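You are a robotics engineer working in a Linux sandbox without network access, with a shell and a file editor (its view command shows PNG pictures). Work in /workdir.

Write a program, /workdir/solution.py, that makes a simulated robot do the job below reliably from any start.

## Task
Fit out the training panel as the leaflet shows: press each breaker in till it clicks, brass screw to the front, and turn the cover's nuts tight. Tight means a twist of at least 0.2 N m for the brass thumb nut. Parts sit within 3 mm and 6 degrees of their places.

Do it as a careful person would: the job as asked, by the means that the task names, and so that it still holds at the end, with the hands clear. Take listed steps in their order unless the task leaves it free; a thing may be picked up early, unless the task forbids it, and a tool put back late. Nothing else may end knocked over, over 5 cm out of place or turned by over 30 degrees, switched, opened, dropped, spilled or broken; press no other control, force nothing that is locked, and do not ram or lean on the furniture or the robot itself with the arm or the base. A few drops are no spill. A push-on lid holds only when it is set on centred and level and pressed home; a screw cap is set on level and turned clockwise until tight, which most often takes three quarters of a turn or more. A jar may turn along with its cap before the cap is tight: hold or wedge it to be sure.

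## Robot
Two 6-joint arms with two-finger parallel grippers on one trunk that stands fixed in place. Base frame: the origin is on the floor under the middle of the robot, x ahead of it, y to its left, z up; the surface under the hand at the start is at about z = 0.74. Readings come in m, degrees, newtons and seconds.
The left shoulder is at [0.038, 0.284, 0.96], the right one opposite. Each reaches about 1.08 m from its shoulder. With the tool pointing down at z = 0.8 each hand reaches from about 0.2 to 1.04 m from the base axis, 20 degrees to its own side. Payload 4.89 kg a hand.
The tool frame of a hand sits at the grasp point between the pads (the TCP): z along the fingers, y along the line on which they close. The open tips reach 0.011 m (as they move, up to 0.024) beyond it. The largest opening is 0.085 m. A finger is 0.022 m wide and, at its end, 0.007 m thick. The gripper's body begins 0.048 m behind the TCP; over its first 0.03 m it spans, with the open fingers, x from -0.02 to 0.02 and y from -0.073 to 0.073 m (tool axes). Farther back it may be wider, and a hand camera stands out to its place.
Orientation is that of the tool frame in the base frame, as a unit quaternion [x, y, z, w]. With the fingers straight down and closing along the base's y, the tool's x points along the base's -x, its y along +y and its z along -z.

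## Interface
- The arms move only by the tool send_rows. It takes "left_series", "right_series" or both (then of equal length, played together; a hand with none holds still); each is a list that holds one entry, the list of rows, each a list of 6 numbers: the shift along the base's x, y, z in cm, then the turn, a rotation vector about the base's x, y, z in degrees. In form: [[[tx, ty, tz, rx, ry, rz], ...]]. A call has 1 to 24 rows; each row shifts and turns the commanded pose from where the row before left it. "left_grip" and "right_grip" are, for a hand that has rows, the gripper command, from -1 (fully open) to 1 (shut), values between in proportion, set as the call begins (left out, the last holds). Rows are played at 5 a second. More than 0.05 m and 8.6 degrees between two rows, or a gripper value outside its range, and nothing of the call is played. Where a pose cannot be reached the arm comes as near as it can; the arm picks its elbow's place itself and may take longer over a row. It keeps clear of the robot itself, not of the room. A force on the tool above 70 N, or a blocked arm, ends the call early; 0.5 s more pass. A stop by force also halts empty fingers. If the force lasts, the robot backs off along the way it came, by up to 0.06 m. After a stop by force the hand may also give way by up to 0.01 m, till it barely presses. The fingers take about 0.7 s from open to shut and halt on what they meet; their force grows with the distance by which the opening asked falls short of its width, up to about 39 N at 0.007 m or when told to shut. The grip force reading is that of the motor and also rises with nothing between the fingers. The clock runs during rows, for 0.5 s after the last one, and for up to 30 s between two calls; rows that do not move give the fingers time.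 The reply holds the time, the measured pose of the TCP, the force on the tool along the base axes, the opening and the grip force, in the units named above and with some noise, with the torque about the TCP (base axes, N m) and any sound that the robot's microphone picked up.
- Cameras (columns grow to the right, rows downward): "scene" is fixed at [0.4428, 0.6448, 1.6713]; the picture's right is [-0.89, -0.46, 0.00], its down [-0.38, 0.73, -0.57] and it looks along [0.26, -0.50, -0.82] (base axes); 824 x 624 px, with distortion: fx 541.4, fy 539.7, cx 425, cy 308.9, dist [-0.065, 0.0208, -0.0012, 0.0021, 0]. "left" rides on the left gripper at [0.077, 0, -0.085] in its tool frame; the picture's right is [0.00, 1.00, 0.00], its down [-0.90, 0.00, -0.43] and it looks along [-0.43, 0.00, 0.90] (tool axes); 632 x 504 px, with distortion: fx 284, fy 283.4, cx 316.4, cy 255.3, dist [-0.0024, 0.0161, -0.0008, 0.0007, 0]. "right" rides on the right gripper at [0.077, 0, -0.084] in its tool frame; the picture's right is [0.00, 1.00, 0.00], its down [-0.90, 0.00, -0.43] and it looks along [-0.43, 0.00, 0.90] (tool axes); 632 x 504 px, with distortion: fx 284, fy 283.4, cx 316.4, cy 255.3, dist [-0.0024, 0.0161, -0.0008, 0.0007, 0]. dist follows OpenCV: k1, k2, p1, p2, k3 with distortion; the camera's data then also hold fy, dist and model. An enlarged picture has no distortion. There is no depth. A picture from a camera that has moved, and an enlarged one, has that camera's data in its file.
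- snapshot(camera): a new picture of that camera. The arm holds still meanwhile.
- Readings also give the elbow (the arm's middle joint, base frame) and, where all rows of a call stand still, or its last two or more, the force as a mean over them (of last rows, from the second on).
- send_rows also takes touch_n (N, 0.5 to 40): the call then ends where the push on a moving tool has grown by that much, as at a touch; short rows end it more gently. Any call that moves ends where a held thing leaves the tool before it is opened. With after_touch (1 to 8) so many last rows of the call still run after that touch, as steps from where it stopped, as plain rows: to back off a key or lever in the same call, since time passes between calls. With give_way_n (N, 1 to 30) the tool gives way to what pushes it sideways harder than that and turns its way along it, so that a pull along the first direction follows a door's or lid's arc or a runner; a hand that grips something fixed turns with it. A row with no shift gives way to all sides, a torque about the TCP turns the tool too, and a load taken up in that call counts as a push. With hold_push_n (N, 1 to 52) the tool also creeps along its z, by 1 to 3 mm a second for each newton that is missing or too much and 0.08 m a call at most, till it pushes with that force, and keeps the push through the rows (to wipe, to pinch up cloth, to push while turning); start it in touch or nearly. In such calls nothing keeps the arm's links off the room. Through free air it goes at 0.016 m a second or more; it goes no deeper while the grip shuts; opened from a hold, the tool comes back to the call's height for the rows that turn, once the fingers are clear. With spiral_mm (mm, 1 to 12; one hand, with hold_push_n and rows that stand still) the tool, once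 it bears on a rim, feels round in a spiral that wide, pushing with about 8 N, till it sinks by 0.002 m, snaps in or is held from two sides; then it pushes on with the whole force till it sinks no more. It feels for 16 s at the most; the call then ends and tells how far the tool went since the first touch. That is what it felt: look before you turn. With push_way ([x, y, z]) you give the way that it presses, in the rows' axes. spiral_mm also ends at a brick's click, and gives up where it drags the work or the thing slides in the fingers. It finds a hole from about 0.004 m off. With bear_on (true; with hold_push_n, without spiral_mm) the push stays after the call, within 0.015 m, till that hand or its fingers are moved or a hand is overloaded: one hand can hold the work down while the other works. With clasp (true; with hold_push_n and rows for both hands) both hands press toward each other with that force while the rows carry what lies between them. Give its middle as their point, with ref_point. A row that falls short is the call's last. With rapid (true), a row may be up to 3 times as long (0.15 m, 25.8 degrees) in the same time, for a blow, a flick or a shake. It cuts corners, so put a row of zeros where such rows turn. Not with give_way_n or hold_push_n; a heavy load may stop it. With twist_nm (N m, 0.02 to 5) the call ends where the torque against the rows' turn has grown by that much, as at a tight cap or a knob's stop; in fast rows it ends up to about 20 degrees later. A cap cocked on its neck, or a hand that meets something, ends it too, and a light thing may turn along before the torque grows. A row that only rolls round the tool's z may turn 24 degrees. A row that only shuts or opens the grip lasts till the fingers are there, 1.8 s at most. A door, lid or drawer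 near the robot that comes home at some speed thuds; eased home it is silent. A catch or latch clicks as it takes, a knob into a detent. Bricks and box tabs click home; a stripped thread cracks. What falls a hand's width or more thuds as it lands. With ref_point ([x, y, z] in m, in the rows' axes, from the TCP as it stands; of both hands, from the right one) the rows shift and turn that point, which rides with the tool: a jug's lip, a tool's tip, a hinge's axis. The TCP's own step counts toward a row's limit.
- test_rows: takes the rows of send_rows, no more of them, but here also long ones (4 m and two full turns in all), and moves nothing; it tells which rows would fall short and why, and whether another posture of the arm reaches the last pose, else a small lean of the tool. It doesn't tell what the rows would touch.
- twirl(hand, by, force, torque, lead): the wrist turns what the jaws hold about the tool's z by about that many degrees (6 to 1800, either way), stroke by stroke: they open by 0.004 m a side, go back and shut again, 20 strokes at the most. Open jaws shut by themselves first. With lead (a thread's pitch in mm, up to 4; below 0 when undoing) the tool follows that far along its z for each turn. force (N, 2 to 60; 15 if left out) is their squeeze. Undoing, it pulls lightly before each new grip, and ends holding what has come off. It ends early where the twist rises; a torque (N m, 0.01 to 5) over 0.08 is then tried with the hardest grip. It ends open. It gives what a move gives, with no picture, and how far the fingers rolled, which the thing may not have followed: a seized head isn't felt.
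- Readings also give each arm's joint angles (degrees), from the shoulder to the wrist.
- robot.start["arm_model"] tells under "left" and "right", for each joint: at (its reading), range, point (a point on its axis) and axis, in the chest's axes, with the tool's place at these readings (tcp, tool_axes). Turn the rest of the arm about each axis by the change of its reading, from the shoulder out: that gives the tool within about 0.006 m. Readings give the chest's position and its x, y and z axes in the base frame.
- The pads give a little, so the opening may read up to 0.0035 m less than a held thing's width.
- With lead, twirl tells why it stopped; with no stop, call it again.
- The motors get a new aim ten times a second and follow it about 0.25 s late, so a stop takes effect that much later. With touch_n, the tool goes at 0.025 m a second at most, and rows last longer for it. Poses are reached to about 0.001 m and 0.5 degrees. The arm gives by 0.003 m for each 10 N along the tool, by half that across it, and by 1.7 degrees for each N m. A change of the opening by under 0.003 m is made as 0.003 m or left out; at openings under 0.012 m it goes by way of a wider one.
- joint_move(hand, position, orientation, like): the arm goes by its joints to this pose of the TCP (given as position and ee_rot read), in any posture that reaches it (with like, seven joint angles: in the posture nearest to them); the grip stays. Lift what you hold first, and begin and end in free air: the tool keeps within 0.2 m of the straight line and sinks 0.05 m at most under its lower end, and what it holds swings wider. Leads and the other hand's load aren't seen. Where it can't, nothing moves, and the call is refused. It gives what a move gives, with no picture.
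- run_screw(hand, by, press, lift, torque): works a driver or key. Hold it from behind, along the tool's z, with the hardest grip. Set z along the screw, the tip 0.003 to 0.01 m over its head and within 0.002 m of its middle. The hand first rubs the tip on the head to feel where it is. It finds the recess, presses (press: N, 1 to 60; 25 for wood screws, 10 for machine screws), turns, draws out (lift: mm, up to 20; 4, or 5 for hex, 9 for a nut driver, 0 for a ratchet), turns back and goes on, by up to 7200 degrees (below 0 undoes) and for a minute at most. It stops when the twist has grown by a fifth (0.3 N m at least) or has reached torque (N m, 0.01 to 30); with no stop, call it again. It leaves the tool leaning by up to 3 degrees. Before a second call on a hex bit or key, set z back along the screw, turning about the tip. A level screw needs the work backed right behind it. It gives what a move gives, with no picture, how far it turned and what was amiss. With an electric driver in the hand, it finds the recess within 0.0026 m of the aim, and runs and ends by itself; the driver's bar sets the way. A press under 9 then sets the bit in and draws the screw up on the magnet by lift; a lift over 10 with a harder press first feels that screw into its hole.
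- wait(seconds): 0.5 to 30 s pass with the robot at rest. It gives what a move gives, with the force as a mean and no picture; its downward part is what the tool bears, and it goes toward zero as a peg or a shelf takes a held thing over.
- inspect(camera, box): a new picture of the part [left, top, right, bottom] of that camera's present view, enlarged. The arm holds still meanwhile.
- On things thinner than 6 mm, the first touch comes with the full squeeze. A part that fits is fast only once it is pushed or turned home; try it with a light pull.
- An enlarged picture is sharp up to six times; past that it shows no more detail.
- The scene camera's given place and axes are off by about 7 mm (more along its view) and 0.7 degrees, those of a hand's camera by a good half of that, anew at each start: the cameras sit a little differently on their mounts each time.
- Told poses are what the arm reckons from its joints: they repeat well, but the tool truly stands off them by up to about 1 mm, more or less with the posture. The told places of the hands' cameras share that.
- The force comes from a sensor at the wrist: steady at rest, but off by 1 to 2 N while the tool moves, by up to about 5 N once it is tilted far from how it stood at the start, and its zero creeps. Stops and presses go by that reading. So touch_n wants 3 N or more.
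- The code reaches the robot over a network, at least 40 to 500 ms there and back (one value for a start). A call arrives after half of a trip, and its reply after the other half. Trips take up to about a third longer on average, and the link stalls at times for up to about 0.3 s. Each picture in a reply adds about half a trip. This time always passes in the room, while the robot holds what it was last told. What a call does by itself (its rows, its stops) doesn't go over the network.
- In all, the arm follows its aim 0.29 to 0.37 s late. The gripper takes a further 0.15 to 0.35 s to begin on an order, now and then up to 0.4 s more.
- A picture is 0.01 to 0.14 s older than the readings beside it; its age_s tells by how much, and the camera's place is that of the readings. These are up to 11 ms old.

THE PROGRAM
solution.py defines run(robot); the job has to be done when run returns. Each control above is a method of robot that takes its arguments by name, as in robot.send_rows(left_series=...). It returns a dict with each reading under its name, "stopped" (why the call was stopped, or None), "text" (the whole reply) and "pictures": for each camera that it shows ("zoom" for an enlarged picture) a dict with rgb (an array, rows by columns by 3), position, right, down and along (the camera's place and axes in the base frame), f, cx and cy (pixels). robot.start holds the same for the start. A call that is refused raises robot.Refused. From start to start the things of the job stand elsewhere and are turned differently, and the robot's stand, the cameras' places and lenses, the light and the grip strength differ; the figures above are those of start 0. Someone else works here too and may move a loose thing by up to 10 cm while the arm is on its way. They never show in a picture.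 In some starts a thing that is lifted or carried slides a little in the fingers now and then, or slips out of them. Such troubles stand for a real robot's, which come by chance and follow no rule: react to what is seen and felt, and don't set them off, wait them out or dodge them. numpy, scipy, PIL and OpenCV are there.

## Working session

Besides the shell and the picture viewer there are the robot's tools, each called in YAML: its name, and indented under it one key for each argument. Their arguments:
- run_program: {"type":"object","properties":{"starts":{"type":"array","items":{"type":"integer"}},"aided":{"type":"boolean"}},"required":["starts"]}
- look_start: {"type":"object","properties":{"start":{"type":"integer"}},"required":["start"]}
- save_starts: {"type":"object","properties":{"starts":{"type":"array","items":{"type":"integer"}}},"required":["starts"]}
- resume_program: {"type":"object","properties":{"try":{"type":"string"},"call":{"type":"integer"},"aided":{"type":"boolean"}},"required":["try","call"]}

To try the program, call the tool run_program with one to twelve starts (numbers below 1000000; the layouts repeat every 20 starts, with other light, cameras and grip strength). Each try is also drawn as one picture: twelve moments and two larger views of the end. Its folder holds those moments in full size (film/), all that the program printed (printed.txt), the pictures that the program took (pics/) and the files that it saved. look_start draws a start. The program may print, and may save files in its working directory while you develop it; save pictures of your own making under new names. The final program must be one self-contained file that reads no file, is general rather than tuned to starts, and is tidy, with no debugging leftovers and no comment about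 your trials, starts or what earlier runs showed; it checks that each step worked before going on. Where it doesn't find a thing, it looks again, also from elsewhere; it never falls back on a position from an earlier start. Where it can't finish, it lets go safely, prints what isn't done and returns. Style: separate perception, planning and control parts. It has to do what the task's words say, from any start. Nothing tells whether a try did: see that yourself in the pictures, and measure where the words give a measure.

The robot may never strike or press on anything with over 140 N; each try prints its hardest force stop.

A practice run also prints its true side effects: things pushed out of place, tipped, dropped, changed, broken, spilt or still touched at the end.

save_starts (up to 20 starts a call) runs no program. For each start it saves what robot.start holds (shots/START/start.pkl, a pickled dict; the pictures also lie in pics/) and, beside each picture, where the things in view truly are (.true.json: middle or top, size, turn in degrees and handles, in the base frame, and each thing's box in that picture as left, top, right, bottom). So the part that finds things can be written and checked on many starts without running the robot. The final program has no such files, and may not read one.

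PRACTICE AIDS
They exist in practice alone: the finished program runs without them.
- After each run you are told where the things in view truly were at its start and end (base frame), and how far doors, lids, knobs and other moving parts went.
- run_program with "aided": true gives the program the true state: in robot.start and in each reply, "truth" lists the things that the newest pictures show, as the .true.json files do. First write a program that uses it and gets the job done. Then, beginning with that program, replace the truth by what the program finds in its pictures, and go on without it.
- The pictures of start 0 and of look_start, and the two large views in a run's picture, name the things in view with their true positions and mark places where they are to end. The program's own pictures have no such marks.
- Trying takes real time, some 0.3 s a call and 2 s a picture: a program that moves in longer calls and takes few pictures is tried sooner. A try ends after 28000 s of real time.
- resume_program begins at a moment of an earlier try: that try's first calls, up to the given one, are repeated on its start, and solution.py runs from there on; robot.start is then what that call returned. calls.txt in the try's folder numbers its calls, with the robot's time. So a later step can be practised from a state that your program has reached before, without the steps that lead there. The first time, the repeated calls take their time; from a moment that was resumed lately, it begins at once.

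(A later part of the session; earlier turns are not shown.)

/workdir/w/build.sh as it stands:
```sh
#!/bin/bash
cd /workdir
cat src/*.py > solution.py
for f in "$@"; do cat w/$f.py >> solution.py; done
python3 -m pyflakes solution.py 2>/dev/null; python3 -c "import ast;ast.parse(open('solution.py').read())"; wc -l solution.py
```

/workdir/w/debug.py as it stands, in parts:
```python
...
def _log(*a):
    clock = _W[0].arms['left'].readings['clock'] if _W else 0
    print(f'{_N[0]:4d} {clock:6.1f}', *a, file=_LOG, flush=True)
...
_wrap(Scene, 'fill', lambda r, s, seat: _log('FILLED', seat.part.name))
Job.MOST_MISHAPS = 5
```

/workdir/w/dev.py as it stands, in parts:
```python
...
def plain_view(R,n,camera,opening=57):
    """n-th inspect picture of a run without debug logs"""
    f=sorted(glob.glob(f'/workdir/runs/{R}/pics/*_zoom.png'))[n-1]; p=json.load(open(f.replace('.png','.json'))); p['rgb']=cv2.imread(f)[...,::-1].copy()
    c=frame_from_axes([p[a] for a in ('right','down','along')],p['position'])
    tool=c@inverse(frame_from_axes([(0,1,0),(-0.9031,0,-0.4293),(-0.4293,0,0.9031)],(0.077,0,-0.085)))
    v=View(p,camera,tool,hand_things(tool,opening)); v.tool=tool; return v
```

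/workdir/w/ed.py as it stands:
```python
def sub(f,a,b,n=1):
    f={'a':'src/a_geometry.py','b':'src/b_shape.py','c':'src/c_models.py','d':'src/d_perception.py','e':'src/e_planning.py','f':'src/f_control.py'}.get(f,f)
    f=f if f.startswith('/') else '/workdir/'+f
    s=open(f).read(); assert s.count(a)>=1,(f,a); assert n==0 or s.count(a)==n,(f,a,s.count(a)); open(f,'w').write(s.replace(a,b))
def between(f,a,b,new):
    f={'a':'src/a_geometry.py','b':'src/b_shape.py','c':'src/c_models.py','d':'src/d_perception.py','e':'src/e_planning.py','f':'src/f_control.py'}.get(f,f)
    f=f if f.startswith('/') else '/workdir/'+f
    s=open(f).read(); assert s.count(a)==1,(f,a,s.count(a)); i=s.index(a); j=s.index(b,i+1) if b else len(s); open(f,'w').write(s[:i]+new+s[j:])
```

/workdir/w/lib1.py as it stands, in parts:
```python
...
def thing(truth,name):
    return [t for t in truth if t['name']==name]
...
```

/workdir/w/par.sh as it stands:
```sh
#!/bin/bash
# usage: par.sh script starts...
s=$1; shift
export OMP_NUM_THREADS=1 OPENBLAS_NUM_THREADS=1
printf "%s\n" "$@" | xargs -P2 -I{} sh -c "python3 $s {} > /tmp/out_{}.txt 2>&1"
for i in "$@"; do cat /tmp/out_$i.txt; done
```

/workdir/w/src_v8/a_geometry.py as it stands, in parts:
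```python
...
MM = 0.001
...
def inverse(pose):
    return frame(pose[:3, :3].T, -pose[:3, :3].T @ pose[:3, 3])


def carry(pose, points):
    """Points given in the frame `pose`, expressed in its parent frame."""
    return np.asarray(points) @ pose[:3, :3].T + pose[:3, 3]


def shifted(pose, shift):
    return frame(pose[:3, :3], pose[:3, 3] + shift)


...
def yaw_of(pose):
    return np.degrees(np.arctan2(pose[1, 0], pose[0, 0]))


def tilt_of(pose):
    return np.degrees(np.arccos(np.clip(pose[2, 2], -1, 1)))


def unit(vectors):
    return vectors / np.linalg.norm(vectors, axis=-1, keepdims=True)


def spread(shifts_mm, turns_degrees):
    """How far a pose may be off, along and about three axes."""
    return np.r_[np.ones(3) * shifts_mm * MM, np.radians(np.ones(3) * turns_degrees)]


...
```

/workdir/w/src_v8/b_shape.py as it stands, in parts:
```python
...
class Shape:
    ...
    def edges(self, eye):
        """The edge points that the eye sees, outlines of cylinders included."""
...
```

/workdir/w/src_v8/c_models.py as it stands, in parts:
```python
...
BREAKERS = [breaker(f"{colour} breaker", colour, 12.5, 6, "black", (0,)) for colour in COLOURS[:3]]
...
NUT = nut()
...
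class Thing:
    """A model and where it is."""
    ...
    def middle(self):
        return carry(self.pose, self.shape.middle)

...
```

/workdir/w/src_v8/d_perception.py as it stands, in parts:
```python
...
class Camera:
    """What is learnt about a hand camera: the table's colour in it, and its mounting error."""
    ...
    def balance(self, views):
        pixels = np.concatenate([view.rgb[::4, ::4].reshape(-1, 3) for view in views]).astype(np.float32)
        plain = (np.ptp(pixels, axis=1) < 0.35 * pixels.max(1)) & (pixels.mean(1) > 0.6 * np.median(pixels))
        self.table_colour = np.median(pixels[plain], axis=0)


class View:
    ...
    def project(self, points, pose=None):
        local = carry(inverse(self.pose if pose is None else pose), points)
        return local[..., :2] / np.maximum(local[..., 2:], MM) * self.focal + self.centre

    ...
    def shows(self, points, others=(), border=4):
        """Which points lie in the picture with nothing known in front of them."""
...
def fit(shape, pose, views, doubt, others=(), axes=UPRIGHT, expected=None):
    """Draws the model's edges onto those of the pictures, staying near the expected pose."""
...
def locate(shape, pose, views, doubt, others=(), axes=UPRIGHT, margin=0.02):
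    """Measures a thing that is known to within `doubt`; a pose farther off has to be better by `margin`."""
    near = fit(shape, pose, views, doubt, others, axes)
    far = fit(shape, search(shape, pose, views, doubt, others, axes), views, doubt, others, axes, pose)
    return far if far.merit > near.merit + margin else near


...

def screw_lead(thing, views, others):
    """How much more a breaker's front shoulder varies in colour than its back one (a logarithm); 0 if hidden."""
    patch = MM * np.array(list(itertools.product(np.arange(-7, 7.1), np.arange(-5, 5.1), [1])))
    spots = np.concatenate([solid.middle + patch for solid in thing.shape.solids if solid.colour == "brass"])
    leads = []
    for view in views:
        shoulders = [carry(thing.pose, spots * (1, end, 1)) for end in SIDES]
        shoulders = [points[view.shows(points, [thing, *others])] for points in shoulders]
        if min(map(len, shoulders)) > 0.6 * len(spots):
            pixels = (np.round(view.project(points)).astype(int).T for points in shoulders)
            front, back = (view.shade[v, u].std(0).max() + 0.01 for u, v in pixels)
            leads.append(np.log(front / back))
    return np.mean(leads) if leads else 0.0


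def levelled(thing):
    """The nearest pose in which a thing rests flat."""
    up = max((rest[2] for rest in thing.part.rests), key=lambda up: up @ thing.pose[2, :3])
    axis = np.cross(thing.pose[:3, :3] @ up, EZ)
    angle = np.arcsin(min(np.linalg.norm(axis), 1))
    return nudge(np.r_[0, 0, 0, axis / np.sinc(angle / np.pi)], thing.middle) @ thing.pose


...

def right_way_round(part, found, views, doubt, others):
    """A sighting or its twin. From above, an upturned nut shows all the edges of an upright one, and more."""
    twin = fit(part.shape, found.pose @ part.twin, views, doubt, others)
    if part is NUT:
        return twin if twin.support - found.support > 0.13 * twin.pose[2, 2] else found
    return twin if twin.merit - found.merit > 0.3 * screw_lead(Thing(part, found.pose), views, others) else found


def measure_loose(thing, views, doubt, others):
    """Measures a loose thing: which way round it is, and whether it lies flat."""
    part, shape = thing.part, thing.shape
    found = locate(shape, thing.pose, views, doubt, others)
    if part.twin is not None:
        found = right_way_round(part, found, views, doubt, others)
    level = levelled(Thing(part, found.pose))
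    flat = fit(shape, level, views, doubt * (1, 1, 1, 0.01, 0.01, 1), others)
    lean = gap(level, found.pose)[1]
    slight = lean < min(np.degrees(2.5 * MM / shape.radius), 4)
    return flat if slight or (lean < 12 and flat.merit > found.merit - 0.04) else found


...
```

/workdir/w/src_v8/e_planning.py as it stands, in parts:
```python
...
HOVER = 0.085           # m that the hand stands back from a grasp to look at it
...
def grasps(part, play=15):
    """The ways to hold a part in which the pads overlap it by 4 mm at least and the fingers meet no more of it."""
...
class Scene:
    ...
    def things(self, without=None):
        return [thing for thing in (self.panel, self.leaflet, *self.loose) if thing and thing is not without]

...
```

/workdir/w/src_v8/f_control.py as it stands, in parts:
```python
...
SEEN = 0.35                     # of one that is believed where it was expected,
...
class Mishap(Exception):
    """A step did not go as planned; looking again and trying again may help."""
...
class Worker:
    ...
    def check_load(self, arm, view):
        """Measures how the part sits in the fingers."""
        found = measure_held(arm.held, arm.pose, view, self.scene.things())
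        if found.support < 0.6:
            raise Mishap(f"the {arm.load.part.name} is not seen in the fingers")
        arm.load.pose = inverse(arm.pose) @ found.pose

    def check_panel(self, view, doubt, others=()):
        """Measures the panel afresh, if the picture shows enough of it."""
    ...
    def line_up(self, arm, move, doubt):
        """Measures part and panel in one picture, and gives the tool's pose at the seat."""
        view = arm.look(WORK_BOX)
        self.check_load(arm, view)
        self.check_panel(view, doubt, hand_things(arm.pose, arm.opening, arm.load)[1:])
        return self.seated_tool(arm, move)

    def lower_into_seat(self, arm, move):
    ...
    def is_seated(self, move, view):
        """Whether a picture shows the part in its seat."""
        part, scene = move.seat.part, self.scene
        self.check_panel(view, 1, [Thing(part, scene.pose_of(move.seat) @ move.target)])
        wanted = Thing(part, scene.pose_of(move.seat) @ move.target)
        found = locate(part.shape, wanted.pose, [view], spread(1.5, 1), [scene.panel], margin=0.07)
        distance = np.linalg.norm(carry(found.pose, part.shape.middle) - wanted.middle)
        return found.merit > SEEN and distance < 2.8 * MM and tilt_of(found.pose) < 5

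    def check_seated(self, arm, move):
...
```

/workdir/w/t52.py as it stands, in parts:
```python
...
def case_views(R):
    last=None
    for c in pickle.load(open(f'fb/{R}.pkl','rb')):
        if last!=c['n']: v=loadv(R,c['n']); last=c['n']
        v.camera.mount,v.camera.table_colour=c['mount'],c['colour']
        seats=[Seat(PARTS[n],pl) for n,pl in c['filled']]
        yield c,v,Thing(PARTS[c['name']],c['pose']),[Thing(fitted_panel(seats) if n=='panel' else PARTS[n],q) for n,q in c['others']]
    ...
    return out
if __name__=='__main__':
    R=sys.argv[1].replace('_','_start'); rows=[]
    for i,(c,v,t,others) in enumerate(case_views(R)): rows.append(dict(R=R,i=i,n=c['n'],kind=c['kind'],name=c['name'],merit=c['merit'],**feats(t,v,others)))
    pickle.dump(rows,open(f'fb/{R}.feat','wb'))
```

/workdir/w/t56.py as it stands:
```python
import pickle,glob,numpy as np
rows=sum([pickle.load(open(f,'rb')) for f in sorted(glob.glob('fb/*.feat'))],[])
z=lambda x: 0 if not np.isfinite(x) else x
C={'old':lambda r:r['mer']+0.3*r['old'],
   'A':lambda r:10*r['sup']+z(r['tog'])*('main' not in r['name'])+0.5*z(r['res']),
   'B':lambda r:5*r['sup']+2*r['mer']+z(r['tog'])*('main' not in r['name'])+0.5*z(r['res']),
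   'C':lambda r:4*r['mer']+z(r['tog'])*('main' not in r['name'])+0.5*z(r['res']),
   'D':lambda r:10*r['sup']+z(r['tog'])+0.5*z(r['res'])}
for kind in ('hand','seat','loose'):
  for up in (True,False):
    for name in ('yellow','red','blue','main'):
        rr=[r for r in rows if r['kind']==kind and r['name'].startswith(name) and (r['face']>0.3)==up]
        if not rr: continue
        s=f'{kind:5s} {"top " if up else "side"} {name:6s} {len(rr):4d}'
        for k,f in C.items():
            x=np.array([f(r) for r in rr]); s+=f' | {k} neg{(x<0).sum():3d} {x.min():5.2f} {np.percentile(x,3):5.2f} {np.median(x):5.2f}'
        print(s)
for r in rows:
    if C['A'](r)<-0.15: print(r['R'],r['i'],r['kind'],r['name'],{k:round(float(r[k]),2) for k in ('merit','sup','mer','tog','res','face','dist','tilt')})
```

```bash
cd /workdir/w; cat ed.py; python3 - <<'E'
from ed import *
between('d','def screw_lead(','def levelled(','''def shade_on(thing, points, view, others):
    """The picture's shade at those of a thing's points that show or lie just under a face, and these points."""
    placed = carry(thing.pose, points)
    shown = view.shows(placed + 9 * MM * unit(view.eye - placed), [thing, *others]) & view.shows(placed)
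    u, v = np.round(view.project(placed[shown])).astype(int).T
    return view.shade[v, u], points[shown]


def breaker_marks(thing, view, others):
    """How dark a picture is at a black toggle, and how rough at the screws (a shadow is smooth); NaN where hidden."""
    toggle = max(thing.shape.solids, key=lambda solid: solid.middle[2])
    inside = toggle.middle + (toggle.half - 1.2 * MM) * np.array(list(itertools.product((-1, -0.3, 0.3, 1), repeat=3)))
    shade, shown = shade_on(thing, inside, view, others)
    dark = -shade.max(1).mean() if toggle.colour == "black" and len(shown) > 0.5 * len(inside) else np.nan
    disc = 0.5 * MM * np.array([(x, y, 0) for x, y in itertools.product(range(-11, 12), repeat=2) if x * x + y * y < 125])
    heads = np.concatenate([solid.middle + disc for solid in thing.shape.solids if solid.colour == "brass"])
    shade, shown = shade_on(thing, heads, view, others)
    if len(shown) < 0.6 * len(heads):
        return dark, np.nan
    rough = shade - shown @ np.linalg.lstsq(shown, shade, rcond=None)[0]
    return dark, 0.5 * np.log(rough.std(0).max() + 0.01)


def is_reversed(thing, views, others):
    """Whether the pictures show a breaker the other way round. Its lettering can pass for the toggle's edges."""
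    if thing.part.how != "press" or not views:
        return False
    pair = [Thing(thing.part, pose) for pose in (thing.pose, thing.pose @ thing.part.twin)]
    this, other = (fit(way.shape, way.pose, views, spread(1, 0.5), others) for way in pair)
    marks = np.array([[breaker_marks(way, view, others) for view in views] for way in pair])
    lead = np.nansum(marks[0] - marks[1]) / len(views)
    return lead + 5 * (this.support - other.support) + 2 * (this.merit - other.merit) < -0.2


''')
between('d','def right_way_round(','def measure_loose(','''def right_way_round(part, found, views, doubt, others):
    """A sighting or its twin. From above, an upturned nut shows all the edges of an upright one, and more."""
    twin = fit(part.shape, found.pose @ part.twin, views, doubt, others)
    if part is NUT:
        return twin if twin.support - found.support > 0.13 * twin.pose[2, 2] else found
    return twin if is_reversed(Thing(part, found.pose), views, others) else found


''')
sub('f','''        self.check_load(arm, view)
        self.check_panel(''','''        self.check_load(arm, view)
        if is_reversed(arm.held, [view], self.scene.things()):
            raise Mishap(f"the {arm.load.part.name} is held back to front")
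        self.check_panel(''')
sub('f','''        return found.merit > SEEN and distance < 2.8 * MM and tilt_of(found.pose) < 5
''','''        return (found.merit > SEEN and distance < 2.8 * MM and tilt_of(found.pose) < 5
                and not is_reversed(Thing(part, found.pose), [view], [scene.panel]))
''')
E
cat > t57.py <<'E'
from t52 import *
def lead(thing,views,others):
    pair = [Thing(thing.part, pose) for pose in (thing.pose, thing.pose @ thing.part.twin)]
    this, other = (fit(way.shape, way.pose, views, spread(1, 0.5), others) for way in pair)
    marks = np.array([[breaker_marks(way, view, others) for view in views] for way in pair])
    m=np.nansum(marks[0] - marks[1],axis=0) / len(views)
    return m.sum() + 5 * (this.support - other.support) + 2 * (this.merit - other.merit), m
if __name__=='__main__':
    R=sys.argv[1].replace('_','_start'); rows=pickle.load(open(f'fb/{R}.feat','rb'))
    for r,(c,v,t,others) in zip(rows,case_views(R)):
        r['new'],(r['nt'],r['ns'])=lead(t,[v],others)
    pickle.dump(rows,open(f'fb/{R}.feat','wb'))
E
cat > t58.py <<'E'
from t57 import *
R='023_start74'; cams=[Camera(),Camera()]; cams[0].balance([plain_view(R,n,cams[0],85) for n in (1,2,3,4)]); cams[1].balance([plain_view(R,n,cams[1],85) for n in (5,6,7,8)])
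Y=BREAKERS[2]
for n in (95,96,97,98,217,218,219,220):
  for cam in cams:
    v=plain_view(R,n,cam,57 if n<219 else 42 if n==219 else 54)
    gr=[g for g in grasps(Y) if g.fitting][0]
    pose=shifted(v.tool,(HOVER if n!=219 else 0)*v.tool[:3,2])@inverse(gr.hold)
    found=locate(Y.shape,pose,[v],spread(4,3),[]); t0=time.time(); l=lead(Thing(Y,found.pose),[v],[])
    print(n,round(yaw_of(pose)),round(found.merit,2),l,round(time.time()-t0,2))
E
python3 t58.py; time ./par.sh t57.py $(cat fb/runs.txt); sed -i "s/^   'D':.*/   'new':lambda r:r['new']}/; s/C\['A'\](r)<-0.15/r['new']<-0.2/" t56.py; python3 t56.py
```

```text
def sub(f,a,b,n=1):
    f={'a':'src/a_geometry.py','b':'src/b_shape.py','c':'src/c_models.py','d':'src/d_perception.py','e':'src/e_planning.py','f':'src/f_control.py'}.get(f,f)
    f=f if f.startswith('/') else '/workdir/'+f
    s=open(f).read(); assert s.count(a)>=1,(f,a); assert n==0 or s.count(a)==n,(f,a,s.count(a)); open(f,'w').write(s.replace(a,b))
def between(f,a,b,new):
    f={'a':'src/a_geometry.py','b':'src/b_shape.py','c':'src/c_models.py','d':'src/d_perception.py','e':'src/e_planning.py','f':'src/f_control.py'}.get(f,f)
    f=f if f.startswith('/') else '/workdir/'+f
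    s=open(f).read(); assert s.count(a)==1,(f,a,s.count(a)); i=s.index(a); j=s.index(b,i+1) if b else len(s); open(f,'w').write(s[:i]+new+s[j:])
95 0 0.85 (np.float64(-1.6086505277020047), array([-0.64 , -0.761])) 0.07
95 0 0.84 (np.float64(-1.6705298640449646), array([-0.638, -0.761])) 0.05
96 1 0.83 (np.float64(-1.6676907677281196), array([-0.622, -0.653])) 0.07
96 1 0.83 (np.float64(-1.7303371640315184), array([-0.622, -0.653])) 0.06
97 1 0.83 (np.float64(-1.8007236214458744), array([-0.643, -0.806])) 0.05
97 1 0.83 (np.float64(-1.9075751307392592), array([-0.643, -0.806])) 0.07
98 1 0.84 (np.float64(-1.3845271956647645), array([-0.595, -0.664])) 0.06
98 1 0.85 (np.float64(-1.491052937252725), array([-0.603, -0.665])) 0.07
217 1 0.86 (np.float64(-1.7032466314364072), array([-0.655, -0.842])) 0.06
217 1 0.85 (np.float64(-1.7826307692211056), array([-0.655, -0.842])) 0.04
218 1 0.81 (np.float64(-1.4308368524423427), array([-0.594, -0.752])) 0.05
218 1 0.8 (np.float64(-1.5078436907492423), array([-0.598, -0.757])) 0.05
219 -88 0.77 (np.float64(-0.8093347110757574), array([-0.398,  0.   ])) 0.07
219 -88 0.77 (np.float64(-0.7985225632218702), array([-0.398,  0.   ])) 0.06
220 -88 0.2 (np.float64(0.8681801627755235), array([0.463, 0.079])) 0.07
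220 -88 0.12 (np.float64(1.7962390164638353), array([1.001, 0.753])) 0.05
hand  top  yellow  114 | old neg  0  0.02  0.04  0.10 | A neg  0  0.29  0.49  0.93 | B neg  0  0.46  0.59  0.99 | C neg  0  0.22  0.68  1.00 | new neg  0  0.52  0.61  0.90
hand  top  red     176 | old neg  3 -0.27  0.06  0.15 | A neg  0  0.85  0.99  1.40 | B neg  0  0.49  1.05  1.50 | C neg  3 -0.47  1.13  1.60 | new neg  0  0.74  1.15  1.61
hand  top  blue    184 | old neg  3 -0.27  0.05  0.14 | A neg  0  0.91  0.99  1.43 | B neg  0  0.42  1.02  1.46 | C neg  1 -0.51  1.03  1.50 | new neg  0  0.53  1.12  1.53
hand  top  main     69 | old neg  0  0.07  0.10  0.24 | A neg  0  0.17  0.35  0.77 | B neg  0  0.43  0.56  0.86 | C neg  0  0.27  0.42  0.96 | new neg  0  0.43  0.56  0.86
hand  side yellow    1 | old neg  1 -0.02 -0.02 -0.02 | A neg  1 -0.24 -0.24 -0.24 | B neg  1 -0.17 -0.17 -0.17 | C neg  1 -0.10 -0.10 -0.10 | new neg  1 -0.17 -0.17 -0.17
hand  side red       2 | old neg  0  0.05  0.05  0.15 | A neg  0  0.37  0.39  0.64 | B neg  0  0.34  0.37  0.70 | C neg  0  0.32  0.35  0.76 | new neg  0  0.87  0.87  0.99
hand  side blue      6 | old neg  1 -0.00  0.00  0.03 | A neg  1 -0.02  0.02  1.08 | B neg  1 -0.01  0.01  0.94 | C neg  1 -0.01  0.01  0.79 | new neg  1 -0.01  0.01  1.36
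hand  side main      3 | old neg  0  0.06  0.07  0.11 | A neg  1 -0.04 -0.03  0.03 | B neg  0  0.14  0.15  0.24 | C neg  0  0.26  0.27  0.44 | new neg  0  0.14  0.15  0.24
seat  top  yellow   52 | old neg  1 -0.00  0.07  0.45 | A neg  0  1.22  1.47  2.24 | B neg  0  1.16  1.35  1.95 | C neg  0  1.09  1.18  1.66 | new neg  0  1.18  1.36  1.96
seat  top  red      81 | old neg  0  0.56  0.62  0.83 | A neg  0  2.51  2.62  3.08 | B neg  0  2.90  2.95  3.36 | C neg  0  2.99  3.12  3.70 | new neg  0  2.93  3.01  3.43
seat  top  blue     81 | old neg  0  0.48  0.63  0.83 | A neg  0  2.48  2.54  3.02 | B neg  0  2.59  2.76  3.20 | C neg  0  2.56  2.67  3.48 | new neg  0  2.67  2.79  3.29
seat  top  main     29 | old neg  0  0.54  0.55  0.73 | A neg  0  1.35  1.48  2.04 | B neg  0  1.58  1.64  2.03 | C neg  0  1.65  1.74  2.03 | new neg  0  1.57  1.64  2.04
loose top  yellow  566 | old neg  7 -0.26  0.02  0.34 | A neg  5 -0.22  0.43  1.75 | B neg  3 -0.21  0.41  1.60 | C neg  5 -0.20  0.37  1.42 | new neg  4 -0.21  0.44  1.53
loose top  red     888 | old neg 13 -0.23  0.06  0.72 | A neg 21 -0.84  0.13  2.36 | B neg  2 -0.58  0.74  2.64 | C neg  2 -0.33  1.11  2.88 | new neg  3 -0.53  0.75  2.71
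loose top  blue    736 | old neg 86 -0.29 -0.14  0.70 | A neg  3 -0.14  0.64  2.57 | B neg  7 -0.45  0.38  2.73 | C neg 19 -0.82  0.08  2.83 | new neg  8 -0.45  0.42  2.75
loose top  main    158 | old neg  0  0.12  0.15  0.65 | A neg  0  0.02  0.37  1.70 | B neg  0  0.38  0.52  1.75 | C neg  0  0.49  0.61  1.78 | new neg  0  0.38  0.52  1.73
loose side yellow   42 | old neg  3 -0.04 -0.01  0.03 | A neg  3 -0.32 -0.15  0.69 | B neg  3 -0.23 -0.10  0.60 | C neg  3 -0.14 -0.06  0.48 | new neg  3 -0.23 -0.10  0.52
loose side red      71 | old neg 17 -0.30 -0.09  0.02 | A neg 11 -0.69 -0.33  0.29 | B neg 12 -0.55 -0.28  0.23 | C neg 14 -0.42 -0.36  0.14 | new neg 15 -0.67 -0.47  0.21
loose side blue    161 | old neg 38 -0.13 -0.04  0.02 | A neg 22 -0.44 -0.26  0.46 | B neg 28 -0.41 -0.22  0.33 | C neg 30 -0.38 -0.17  0.26 | new neg 21 -0.33 -0.20  0.23
loose side main     21 | old neg  0  0.00  0.01  0.19 | A neg  2 -0.03 -0.03  0.19 | B neg  0  0.03  0.08  0.45 | C neg  0  0.02  0.04  0.76 | new neg  0  0.03  0.08  0.45
011_start30 7 loose blue breaker {'merit': 0.72, 'sup': -0.01, 'mer': 0.0, 'tog': -0.38, 'res': nan, 'face': -0.05, 'dist': 0.43, 'tilt': 84.65}
012_start25 125 loose red breaker {'merit': 0.84, 'sup': -0.03, 'mer': -0.05, 'tog': -0.02, 'res': nan, 'face': -0.02, 'dist': 0.43, 'tilt': 102.29}
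012_start25 143 loose red breaker {'merit': 0.73, 'sup': -0.02, 'mer': -0.03, 'tog': -0.08, 'res': 0.52, 'face': 0.12, 'dist': 0.45, 'tilt': 101.09}
012_start25 144 loose red breaker {'merit': 0.64, 'sup': -0.04, 'mer': 0.02, 'tog': -0.07, 'res': -0.65, 'face': 0.4, 'dist': 0.3, 'tilt': 99.56}
012_start25 153 loose red breaker {'merit': 0.75, 'sup': -0.05, 'mer': -0.05, 'tog': -0.2, 'res': nan, 'face': -0.13, 'dist': 0.43, 'tilt': 101.54}
012_start25 156 loose red breaker {'merit': 0.74, 'sup': -0.02, 'mer': -0.04, 'tog': 0.17, 'res': -0.86, 'face': 0.28, 'dist': 0.5, 'tilt': 100.6}
012_start25 166 loose red breaker {'merit': 0.85, 'sup': -0.02, 'mer': -0.02, 'tog': -0.05, 'res': nan, 'face': -0.03, 'dist': 0.49, 'tilt': 101.71}
012_start25 169 loose red breaker {'merit': 0.6, 'sup': -0.04, 'mer': -0.03, 'tog': 0.1, 'res': -0.22, 'face': 0.31, 'dist': 0.57, 'tilt': 100.67}
013_start42 4 loose blue breaker {'merit': 0.72, 'sup': -0.03, 'mer': -0.04, 'tog': nan, 'res': nan, 'face': -0.06, 'dist': 0.44, 'tilt': 85.76}
014_start43 32 loose blue breaker {'merit': 0.71, 'sup': 0.01, 'mer': -0.14, 'tog': nan, 'res': nan, 'face': 0.45, 'dist': 0.26, 'tilt': 0.93}
014_start43 33 loose blue breaker {'merit': 0.64, 'sup': 0.02, 'mer': -0.2, 'tog': nan, 'res': nan, 'face': 0.39, 'dist': 0.31, 'tilt': 1.49}
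017_start45 72 loose blue breaker {'merit': 0.65, 'sup': -0.01, 'mer': -0.2, 'tog': nan, 'res': nan, 'face': 0.72, 'dist': 0.44, 'tilt': 87.4}
017_start46 115 loose yellow breaker {'merit': 0.79, 'sup': -0.03, 'mer': -0.04, 'tog': nan, 'res': nan, 'face': -0.58, 'dist': 0.19, 'tilt': 152.76}
020_start42 29 loose yellow breaker {'merit': 0.73, 'sup': -0.02, 'mer': -0.05, 'tog': nan, 'res': nan, 'face': 0.84, 'dist': 0.25, 'tilt': 0.13}
020_start42 68 loose blue breaker {'merit': 0.74, 'sup': 0.0, 'mer': -0.15, 'tog': nan, 'res': nan, 'face': 0.57, 'dist': 0.36, 'tilt': 86.99}
020_start42 81 loose blue breaker {'merit': 0.7, 'sup': -0.03, 'mer': -0.04, 'tog': nan, 'res': nan, 'face': -0.06, 'dist': 0.44, 'tilt': 85.95}
020_start42 93 loose blue breaker {'merit': 0.71, 'sup': -0.03, 'mer': -0.04, 'tog': nan, 'res': nan, 'face': -0.06, 'dist': 0.44, 'tilt': 85.92}
020_start42 101 loose blue breaker {'merit': 0.65, 'sup': -0.03, 'mer': -0.04, 'tog': nan, 'res': nan, 'face': -0.05, 'dist': 0.44, 'tilt': 85.63}
020_start55 30 loose red breaker {'merit': 0.82, 'sup': 0.01, 'mer': -0.01, 'tog': -0.43, 'res': 0.78, 'face': 0.01, 'dist': 0.45, 'tilt': 91.99}
real	5m4.646s
user	9m33.636s
sys	0m7.759s
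```

```bash
cd /workdir/w; python3 - <<'E'
from ed import *
sub('d','''    disc = 0.5 * MM * np.array([(x, y, 0) for x, y in itertools.product(range(-11, 12), repeat=2) if x * x + y * y < 125])
''','''    disc = MM * np.array([(x, y, 0) for x, y in itertools.product(np.arange(-6, 6, 0.5), repeat=2) if np.hypot(x, y) < 5.6])
''')
sub('d','''    disc = MM * np.array([(x, y, 0) for x, y in itertools.product(np.arange(-6, 6, 0.5), repeat=2) if np.hypot(x, y) < 5.6])
''','''    square = 0.5 * MM * np.array(list(itertools.product(range(-11, 12), range(-11, 12), [0])))
    disc = square[np.linalg.norm(square, axis=1) < 5.6 * MM]
''')
E
cat > flips.py <<'E'


# ---------------- forced wrong beliefs ----------------
import sys as _sys
_rev = is_reversed
_lie = {'red breaker': ('right_way_round',), 'blue breaker': ('right_way_round', 'line_up')}
def is_reversed(thing, views, others):
    r = _rev(thing, views, others); who = _sys._getframe(1).f_code.co_name
    if who in _lie.get(thing.part.name, ()): return not r
    if r and who != 'right_way_round':
        _log('REVERSED seen by', who, thing.part.name); _lie.pop(thing.part.name, None)
    return r
E
./build.sh debug flips; awk 'length>120' ../src/*.py
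```

```text
2079 solution.py
```

run_program:
  starts: [42,59]

```text
start 42: the program ran to its end; ended at 1553 s after 484 calls; force stops 0; side effects: none; picture: runs/024_start42/film.png
truly, at the start (base frame, m): training panel middle [0.618, 0.06, 0.776], turned -91.0 degrees; neutral bar middle [0.6, 0.332, 0.762], turned 0.0 degrees; ground bar middle [0.6, 0.288, 0.762], turned 0.0 degrees; panel cover middle [0.675, 0.444, 0.774], turned 0.0 degrees; main breaker middle [0.707, -0.19, 0.783], turned -90.0 degrees; twenty amp breaker middle [0.587, -0.227, 0.783], turned -90.0 degrees; fifteen amp breaker middle [0.708, -0.324, 0.783], turned -90.0 degrees; ground fault breaker middle [0.708, -0.38, 0.783], turned -90.0 degrees; fifteen amp breaker middle [0.707, -0.268, 0.783], turned -90.0 degrees; twenty amp breaker middle [0.588, -0.331, 0.783], turned -90.0 degrees; twenty amp breaker middle [0.587, -0.175, 0.783], turned -90.0 degrees; ground fault breaker middle [0.587, -0.279, 0.783], turned -90.0 degrees; fifteen amp breaker middle [0.604, -0.39, 0.761], turned 179.0 degrees; brass thumb nut middle [0.693, 0.295, 0.759], turned 123.0 degrees; brass thumb nut middle [0.78, 0.31, 0.759], turned -90.0 degrees; breaker board middle [0.649, -0.279, 0.744], turned -90.0 degrees
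truly, at the end (base frame, m): training panel middle [0.618, 0.06, 0.776], turned -91.0 degrees; neutral bar middle [0.681, 0.141, 0.761], turned -91.0 degrees; ground bar middle [0.554, -0.021, 0.761], turned -91.0 degrees; panel cover middle [0.617, 0.061, 0.812], turned -91.0 degrees; main breaker middle [0.62, 0.186, 0.784], turned -91.0 degrees; twenty amp breaker middle [0.619, 0.144, 0.784], turned -91.0 degrees; fifteen amp breaker middle [0.619, 0.116, 0.784], turned -91.0 degrees; ground fault breaker middle [0.616, -0.052, 0.784], turned -91.0 degrees; fifteen amp breaker middle [0.617, 0.032, 0.784], turned -91.0 degrees; twenty amp breaker middle [0.616, -0.024, 0.784], turned -91.0 degrees; twenty amp breaker middle [0.617, 0.004, 0.784], turned -91.0 degrees; ground fault breaker middle [0.618, 0.088, 0.784], turned -91.0 degrees; fifteen amp breaker middle [0.615, -0.08, 0.784], turned -91.0 degrees; brass thumb nut middle [0.556, 0.061, 0.809], turned 19.0 degrees; brass thumb nut middle [0.68, 0.059, 0.809], turned -113.0 degrees; cover board middle [0.675, 0.396, 0.749], turned -90.0 degrees
Looking again: the red breaker is held back to front.
Looking again: the blue breaker does not sit in its place.
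The panel is fitted out.

start 59: the program ran to its end; ended at 1602 s after 513 calls; force stops 0; side effects: none; picture: runs/024_start59/film.png
truly, at the start (base frame, m): training panel middle [0.759, 0.061, 0.776], turned -94.0 degrees; neutral bar middle [0.732, 0.325, 0.762], turned -3.0 degrees; ground bar middle [0.73, 0.281, 0.762], turned -3.0 degrees; panel cover middle [0.813, 0.433, 0.774], turned -3.0 degrees; main breaker middle [0.853, -0.168, 0.783], turned -90.0 degrees; twenty amp breaker middle [0.733, -0.204, 0.783], turned -90.0 degrees; fifteen amp breaker middle [0.853, -0.302, 0.783], turned -90.0 degrees; ground fault breaker middle [0.853, -0.358, 0.783], turned -90.0 degrees; fifteen amp breaker middle [0.853, -0.246, 0.783], turned -90.0 degrees; twenty amp breaker middle [0.733, -0.308, 0.783], turned -90.0 degrees; twenty amp breaker middle [0.733, -0.152, 0.783], turned -90.0 degrees; ground fault breaker middle [0.733, -0.256, 0.783], turned -90.0 degrees; fifteen amp breaker middle [0.733, -0.36, 0.783], turned -90.0 degrees; brass thumb nut middle [0.859, 0.291, 0.759], turned 139.0 degrees; brass thumb nut middle [0.92, 0.268, 0.759], turned 157.0 degrees; breaker board middle [0.795, -0.256, 0.744], turned -90.0 degrees
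truly, at the end (base frame, m): training panel middle [0.759, 0.061, 0.776], turned -94.0 degrees; neutral bar middle [0.827, 0.138, 0.761], turned -94.0 degrees; ground bar middle [0.691, -0.016, 0.761], turned -94.0 degrees; panel cover middle [0.759, 0.061, 0.812], turned -94.0 degrees; main breaker middle [0.768, 0.187, 0.784], turned -94.0 degrees; twenty amp breaker middle [0.755, 0.005, 0.784], turned -94.0 degrees; fifteen amp breaker middle [0.749, -0.078, 0.784], turned -94.0 degrees; ground fault breaker middle [0.751, -0.051, 0.784], turned -94.0 degrees; fifteen amp breaker middle [0.757, 0.033, 0.784], turned -94.0 degrees; twenty amp breaker middle [0.753, -0.023, 0.784], turned -94.0 degrees; twenty amp breaker middle [0.765, 0.145, 0.784], turned -94.0 degrees; ground fault breaker middle [0.761, 0.089, 0.784], turned -94.0 degrees; fifteen amp breaker middle [0.763, 0.117, 0.784], turned -94.0 degrees; brass thumb nut middle [0.821, 0.057, 0.809], turned 124.0 degrees; brass thumb nut middle [0.697, 0.066, 0.809], turned 111.0 degrees
Looking again: the fingers did not close on the main breaker.
Looking again: the red breaker is held back to front.
Looking again: the blue breaker does not sit in its place.
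The panel is fitted out.
```

```bash
cd /workdir; cp -r src w/src_v9; for s in 42 59; do n=$(grep -n "REVERSED seen by is_seated" runs/024_start$s/log.txt | head -1 | cut -d: -f1); tail -n +$n runs/024_start$s/log.txt | grep -v "view\|locate" | awk '/MOVE/{c++} c>=1&&c<=2' | head -14 | cut -c1-200; echo; done; grep -n -B14 -A4 "did not close" runs/024_start59/log.txt | cut -c1-220
```

```text
 253  657.3 MOVE ('left', 'blue breaker', array([619.3, 116.7, 783.5]), 'tilt', 0, 'grip', 42, 'lean', 0, 'seat', array([-56. ,   0. ,   9.5]))
 254  689.1     l send_ 5 {'left_grip': -0.34} at [-57.2  -0.4 165.8] F [ 0.4 -0.2  0. ] w 57.1   
 256  691.0     l send_ 3 {} at [-56.   -0.1 148. ] F [0.3 0.  0.1] w 57.1   
 257  694.0     l send_ 11 {'touch_n': 7} at [-55.7  -0.1  99.3] F [ 0.5 -0.2  0.2] w 57.1   
 258  695.9     l send_ 6 {'touch_n': 7} at [-56.1  -0.1  79. ] F [ 0.4 -0.2  0.1] w 57.1   
 259  697.9     l send_ 1 {'left_grip': 1.0} at [-56.   -0.1  79.2] F [0.8 0.  0.1] w 42.0   
 260  700.2     l send_ 8 {} at [-56.1  -0.1 171. ] F [ 0.8 -0.1 -1.8] w 42.0   
 261  705.9     l send_ 24 {} at [-56.3   0.1 174.2] F [ 0.5 -0.1 -1.1] w 42.0   
 262  707.8     l send_ 6 {} at [-56.2   0.1 174.1] F [ 0.2 -0.3 -1.3] w 42.0   
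 263  707.8   held blue breaker support 0.90 share 0.84 moved [-0.1  0.1 -0.1] [ 0.4 -0.6  0.1]
 264  709.5     l send_ 2 {} at [-56.2   0.6 173.5] F [ 0.2  0.1 -1.1] w 42.0   
 265  713.5     l send_ 16 {'touch_n': 7} at [-56.9   0.1 103.4] F [ 0.5  0.1 -1.5] w 42.0   
 266  713.5   held blue breaker support 0.91 share 0.83 moved [ 0.1 -0.1  0. ] [0.  0.2 0. ]
 267  715.1     l send_ 2 {} at [-56.1   0.2 102.4] F [ 0.9  0.2 -1.4] w 42.0   

 317  842.5 MOVE ('left', 'blue breaker', array([763.8, 116.6, 783.8]), 'tilt', 0, 'grip', 42, 'lean', 0, 'seat', array([-56. ,   0. ,   9.5]))
 318  874.3     l send_ 5 {'left_grip': -0.34} at [-56.1   0.8 164.5] F [-0.2  0.6  0. ] w 57.4   
 320  876.1     l send_ 3 {} at [-56.4  -0.1 148.9] F [-0.3  0.   0.7] w 57.4   
 321  879.2     l send_ 12 {'touch_n': 7} at [-55.4   0.4  97.8] F [-0.4  0.2  0.7] w 57.4   
 322  880.6     l send_ 2 {} at [-55.1   0.5  98.8] F [-0.5  0.   0.5] w 57.4   
 323  882.5     l send_ 6 {'touch_n': 7} at [-55.4  -0.2  77.8] F [-0.3  0.4  0.3] w 57.4   
 324  884.7     l send_ 1 {'left_grip': 1.0} at [-55.4  -0.   78. ] F [0.3 0.  0.6] w 42.2   
 325  887.0     l send_ 8 {} at [-55.4   0.  169.8] F [-0.4  0.  -1.5] w 42.2   
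 326  892.6     l send_ 24 {} at [-55.4   0.1 174.9] F [-0.5  0.1 -1.2] w 42.2   
 327  894.6     l send_ 6 {} at [-55.2   0.3 173.9] F [-0.6  0.8 -1.3] w 42.2   
 328  894.6   held blue breaker support 0.90 share 0.83 moved [-0.1 -0.1 -1.1] [-0.3 -0.9  0.2]
 329  896.2     l send_ 2 {} at [-56.8  -0.2 173.2] F [-1.   0.3 -0.8] w 42.2   
 330  900.2     l send_ 16 {'touch_n': 7} at [-56.7  -0.1 100.9] F [-0.6  0.2 -0.2] w 42.2   
 331  900.2   held blue breaker support 0.90 share 0.84 moved [ 0.1 -0.1 -0.1] [0.  0.2 0. ]

131-  95  238.4     r send_ 3 {} at [  55.  -175.4  132.9] F [ 0.4 -0.5 -2. ] w 52.8   
132-  96  242.3     r send_ 16 {'touch_n': 7} at [  54.4 -175.3   59.9] F [ 0.7 -0.1 -1.9] w 52.8   
133-  97  244.8     r send_ 13 {'touch_n': 5} at [  54.5 -175.1   46.5] F [ 0.3 -0.3 -1.9] w 52.8  stopped in row 10 (right hand): the force on the tool changed by as much as was asked; the commanded pose now lies on the
134-  98  246.1     r send_ 1 {'right_grip': -0.6} at [  54.5 -175.2   46.6] F [ 0.5 -0.4  0.6] w 68.4   
135-  99  248.8     r send_ 10 {} at [  54.7 -174.9  131.2] F [ 0.7 -0.3  0. ] w 68.4   
136-  99  248.8 MOVE ('left', 'main breaker', array([581.1,  20.1, 773.3]), 'tilt', 0, 'grip', 42, 'lean', 0, 'seat', array([-126. ,    0. ,    9.5]))
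137- 100  253.0     r send_ 16 {} at [ 604.6 -294.5  320.6] F [ 0.9 -0.2 -0.2] w 68.4   
138- 101  256.7     l send_ 15 {'left_grip': -0.34} at [  54.7 -175.5  153.1] F [-0.5  0.   0.2] w 57.4   
139- 102  256.7   view 32
140- 102  256.7   locate main breaker merit 0.78 share 1.00 moved [-0.2 -0.8 -0.6] [ 0.2 -0.9 -0.1]
141- 103  258.7     l send_ 3 {} at [  54.5 -174.5  139.2] F [-0.1  0.3  0.6] w 57.4   
142- 104  261.9     l send_ 12 {'touch_n': 7} at [  54.6 -174.7   88.9] F [-0.1  0.5  0.6] w 57.4   
143- 105  263.4     l send_ 6 {'touch_n': 7} at [  54.4 -174.4   80.7] F [-0.4  0.1  2.3] w 57.4  stopped in row 5 (left hand): the force on the tool changed by as much as was asked; the commanded pose now lies on the ro
144- 106  264.5     l send_ 4 {'touch_n': 7} at [  54.5 -174.6   80.9] F [-0.4  2.   2.3] w 57.4  stopped in row 3 (left hand): the force on the tool changed by as much as was asked; the commanded pose now lies on the ro
145: 106  264.5 MISHAP ('the fingers did not close on the main breaker',)
146- 107  265.5     l send_ 1 {'left_grip': -0.34} at [  54.5 -174.7   81. ] F [-0.3  1.6  1.9] w 57.4   
147- 108  268.0     l send_ 9 {} at [  54.5 -174.5  152.9] F [-0.4  0.4 -0.5] w 57.4   
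148- 109  271.8     l send_ 15 {} at [-431.3 -372.7  319.5] F [-0.6  0.1 -0.2] w 57.4   
149- 110  273.7     r send_ 6 {'right_grip': -1.0} at [ 436.7 -196.7  348.8] F [ 0.4 -0.6  0. ] w 85.1   
```

```bash
cd /workdir; sed -n 150,215p runs/024_start59/log.txt | grep -v "view\|send_" | cut -c1-220; w/build.sh; md5sum solution.py
```

```text
 134  307.7 anyhow main breaker 25s [580.7  19.5 740.4] [41, 42, 43, 44] (0.7, array([555.6, -33.6, 773.3]), 'panel', array([ 109.7, -195.9,   32.6]), 'tilt', 0)
 134  307.7 detect cover 3.7s [(0.94, [813.0, 433.0, 774.0], 177, 0)]
 134  307.7 detect red breaker 11.9s [(0.76, [734.0, -204.0, 783.0], 90, 0), (0.69, [734.0, -152.0, 783.0], 90, 0), (0.67, [734.0, -308.0, 783.0], 90, 0)]
 134  307.7 detect blue breaker 13.4s [(0.61, [854.0, -246.0, 783.0], 90, 0), (0.61, [854.0, -303.0, 782.0], 90, 0), (0.57, [734.0, -360.0, 784.0], 90, 0)]
 134  307.7 detect yellow breaker 8.4s [(0.9, [854.0, -359.0, 783.0], -90, 0), (0.77, [734.0, -256.0, 783.0], -90, 0)]
 134  307.7 detect thumb nut 6.0s [(0.87, [859.0, 291.0, 760.0], -6, 0), (0.86, [920.0, 268.0, 759.0], -6, 0)]
 134  307.7 MOVE ('left', 'main breaker', array([555.6, -33.6, 773.3]), 'tilt', 0, 'grip', 42, 'lean', 0, 'seat', array([-126. ,    0. ,    9.5]))
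 137  345.0   locate main breaker merit 0.75 share 1.00 moved [-0.1  0.1 -0.4] [ 0.7 -0.1 -0.1]
 144  359.4   held main breaker support 0.84 share 0.81 moved [-1.2 -0.3  0.7] [ 0.7 -0.6  0.2]
 144  359.4   locate panel merit 0.78 share 0.34 moved [ 0.2  0.  -0.1] [-0.  0.  0.]
 147  366.9   held main breaker support 0.86 share 0.79 moved [-0.   0.   0.2] [0.2 0.2 0.2]
 147  366.9   locate panel merit 0.80 share 0.33 moved [-0.3  0.  -0.2] [-0.  0.  0.]
 154  382.3   locate panel merit 0.79 share 0.39 moved [ 0.  -0.3 -0.1] [-0.  0. -0.]
 154  382.3   locate main breaker merit 0.79 share 0.89 moved [ 0.1  0.7 -1. ] [-0.2 -0.7  0.1]
 154  382.3 FILLED main breaker
 154  382.3 MOVE ('left', 'red breaker', array([ 734. , -152.1,  782.5]), 'tilt', 0, 'grip', 42, 'lean', 0, 'seat', array([-84. ,   0. ,   9.5]))
 157  390.0   locate red breaker merit 0.50 share 1.00 moved [-0.8 -0.2 -1. ] [-0.5 -0.3 -0.1]
2008 solution.py
110d9c1b70d83b1b4a6f8ed0c1e77a26  solution.py
```

```bash
cd /workdir; sed -i 's/^Job.MOST_MISHAPS = 5/#Job.MOST_MISHAPS = 5/' w/debug.py; w/build.sh debug; df -h . | tail -1; du -sh runs
```

```text
2067 solution.py
/dev/vda        252G  8.5G   73G  11% /
6.7G	runs
```

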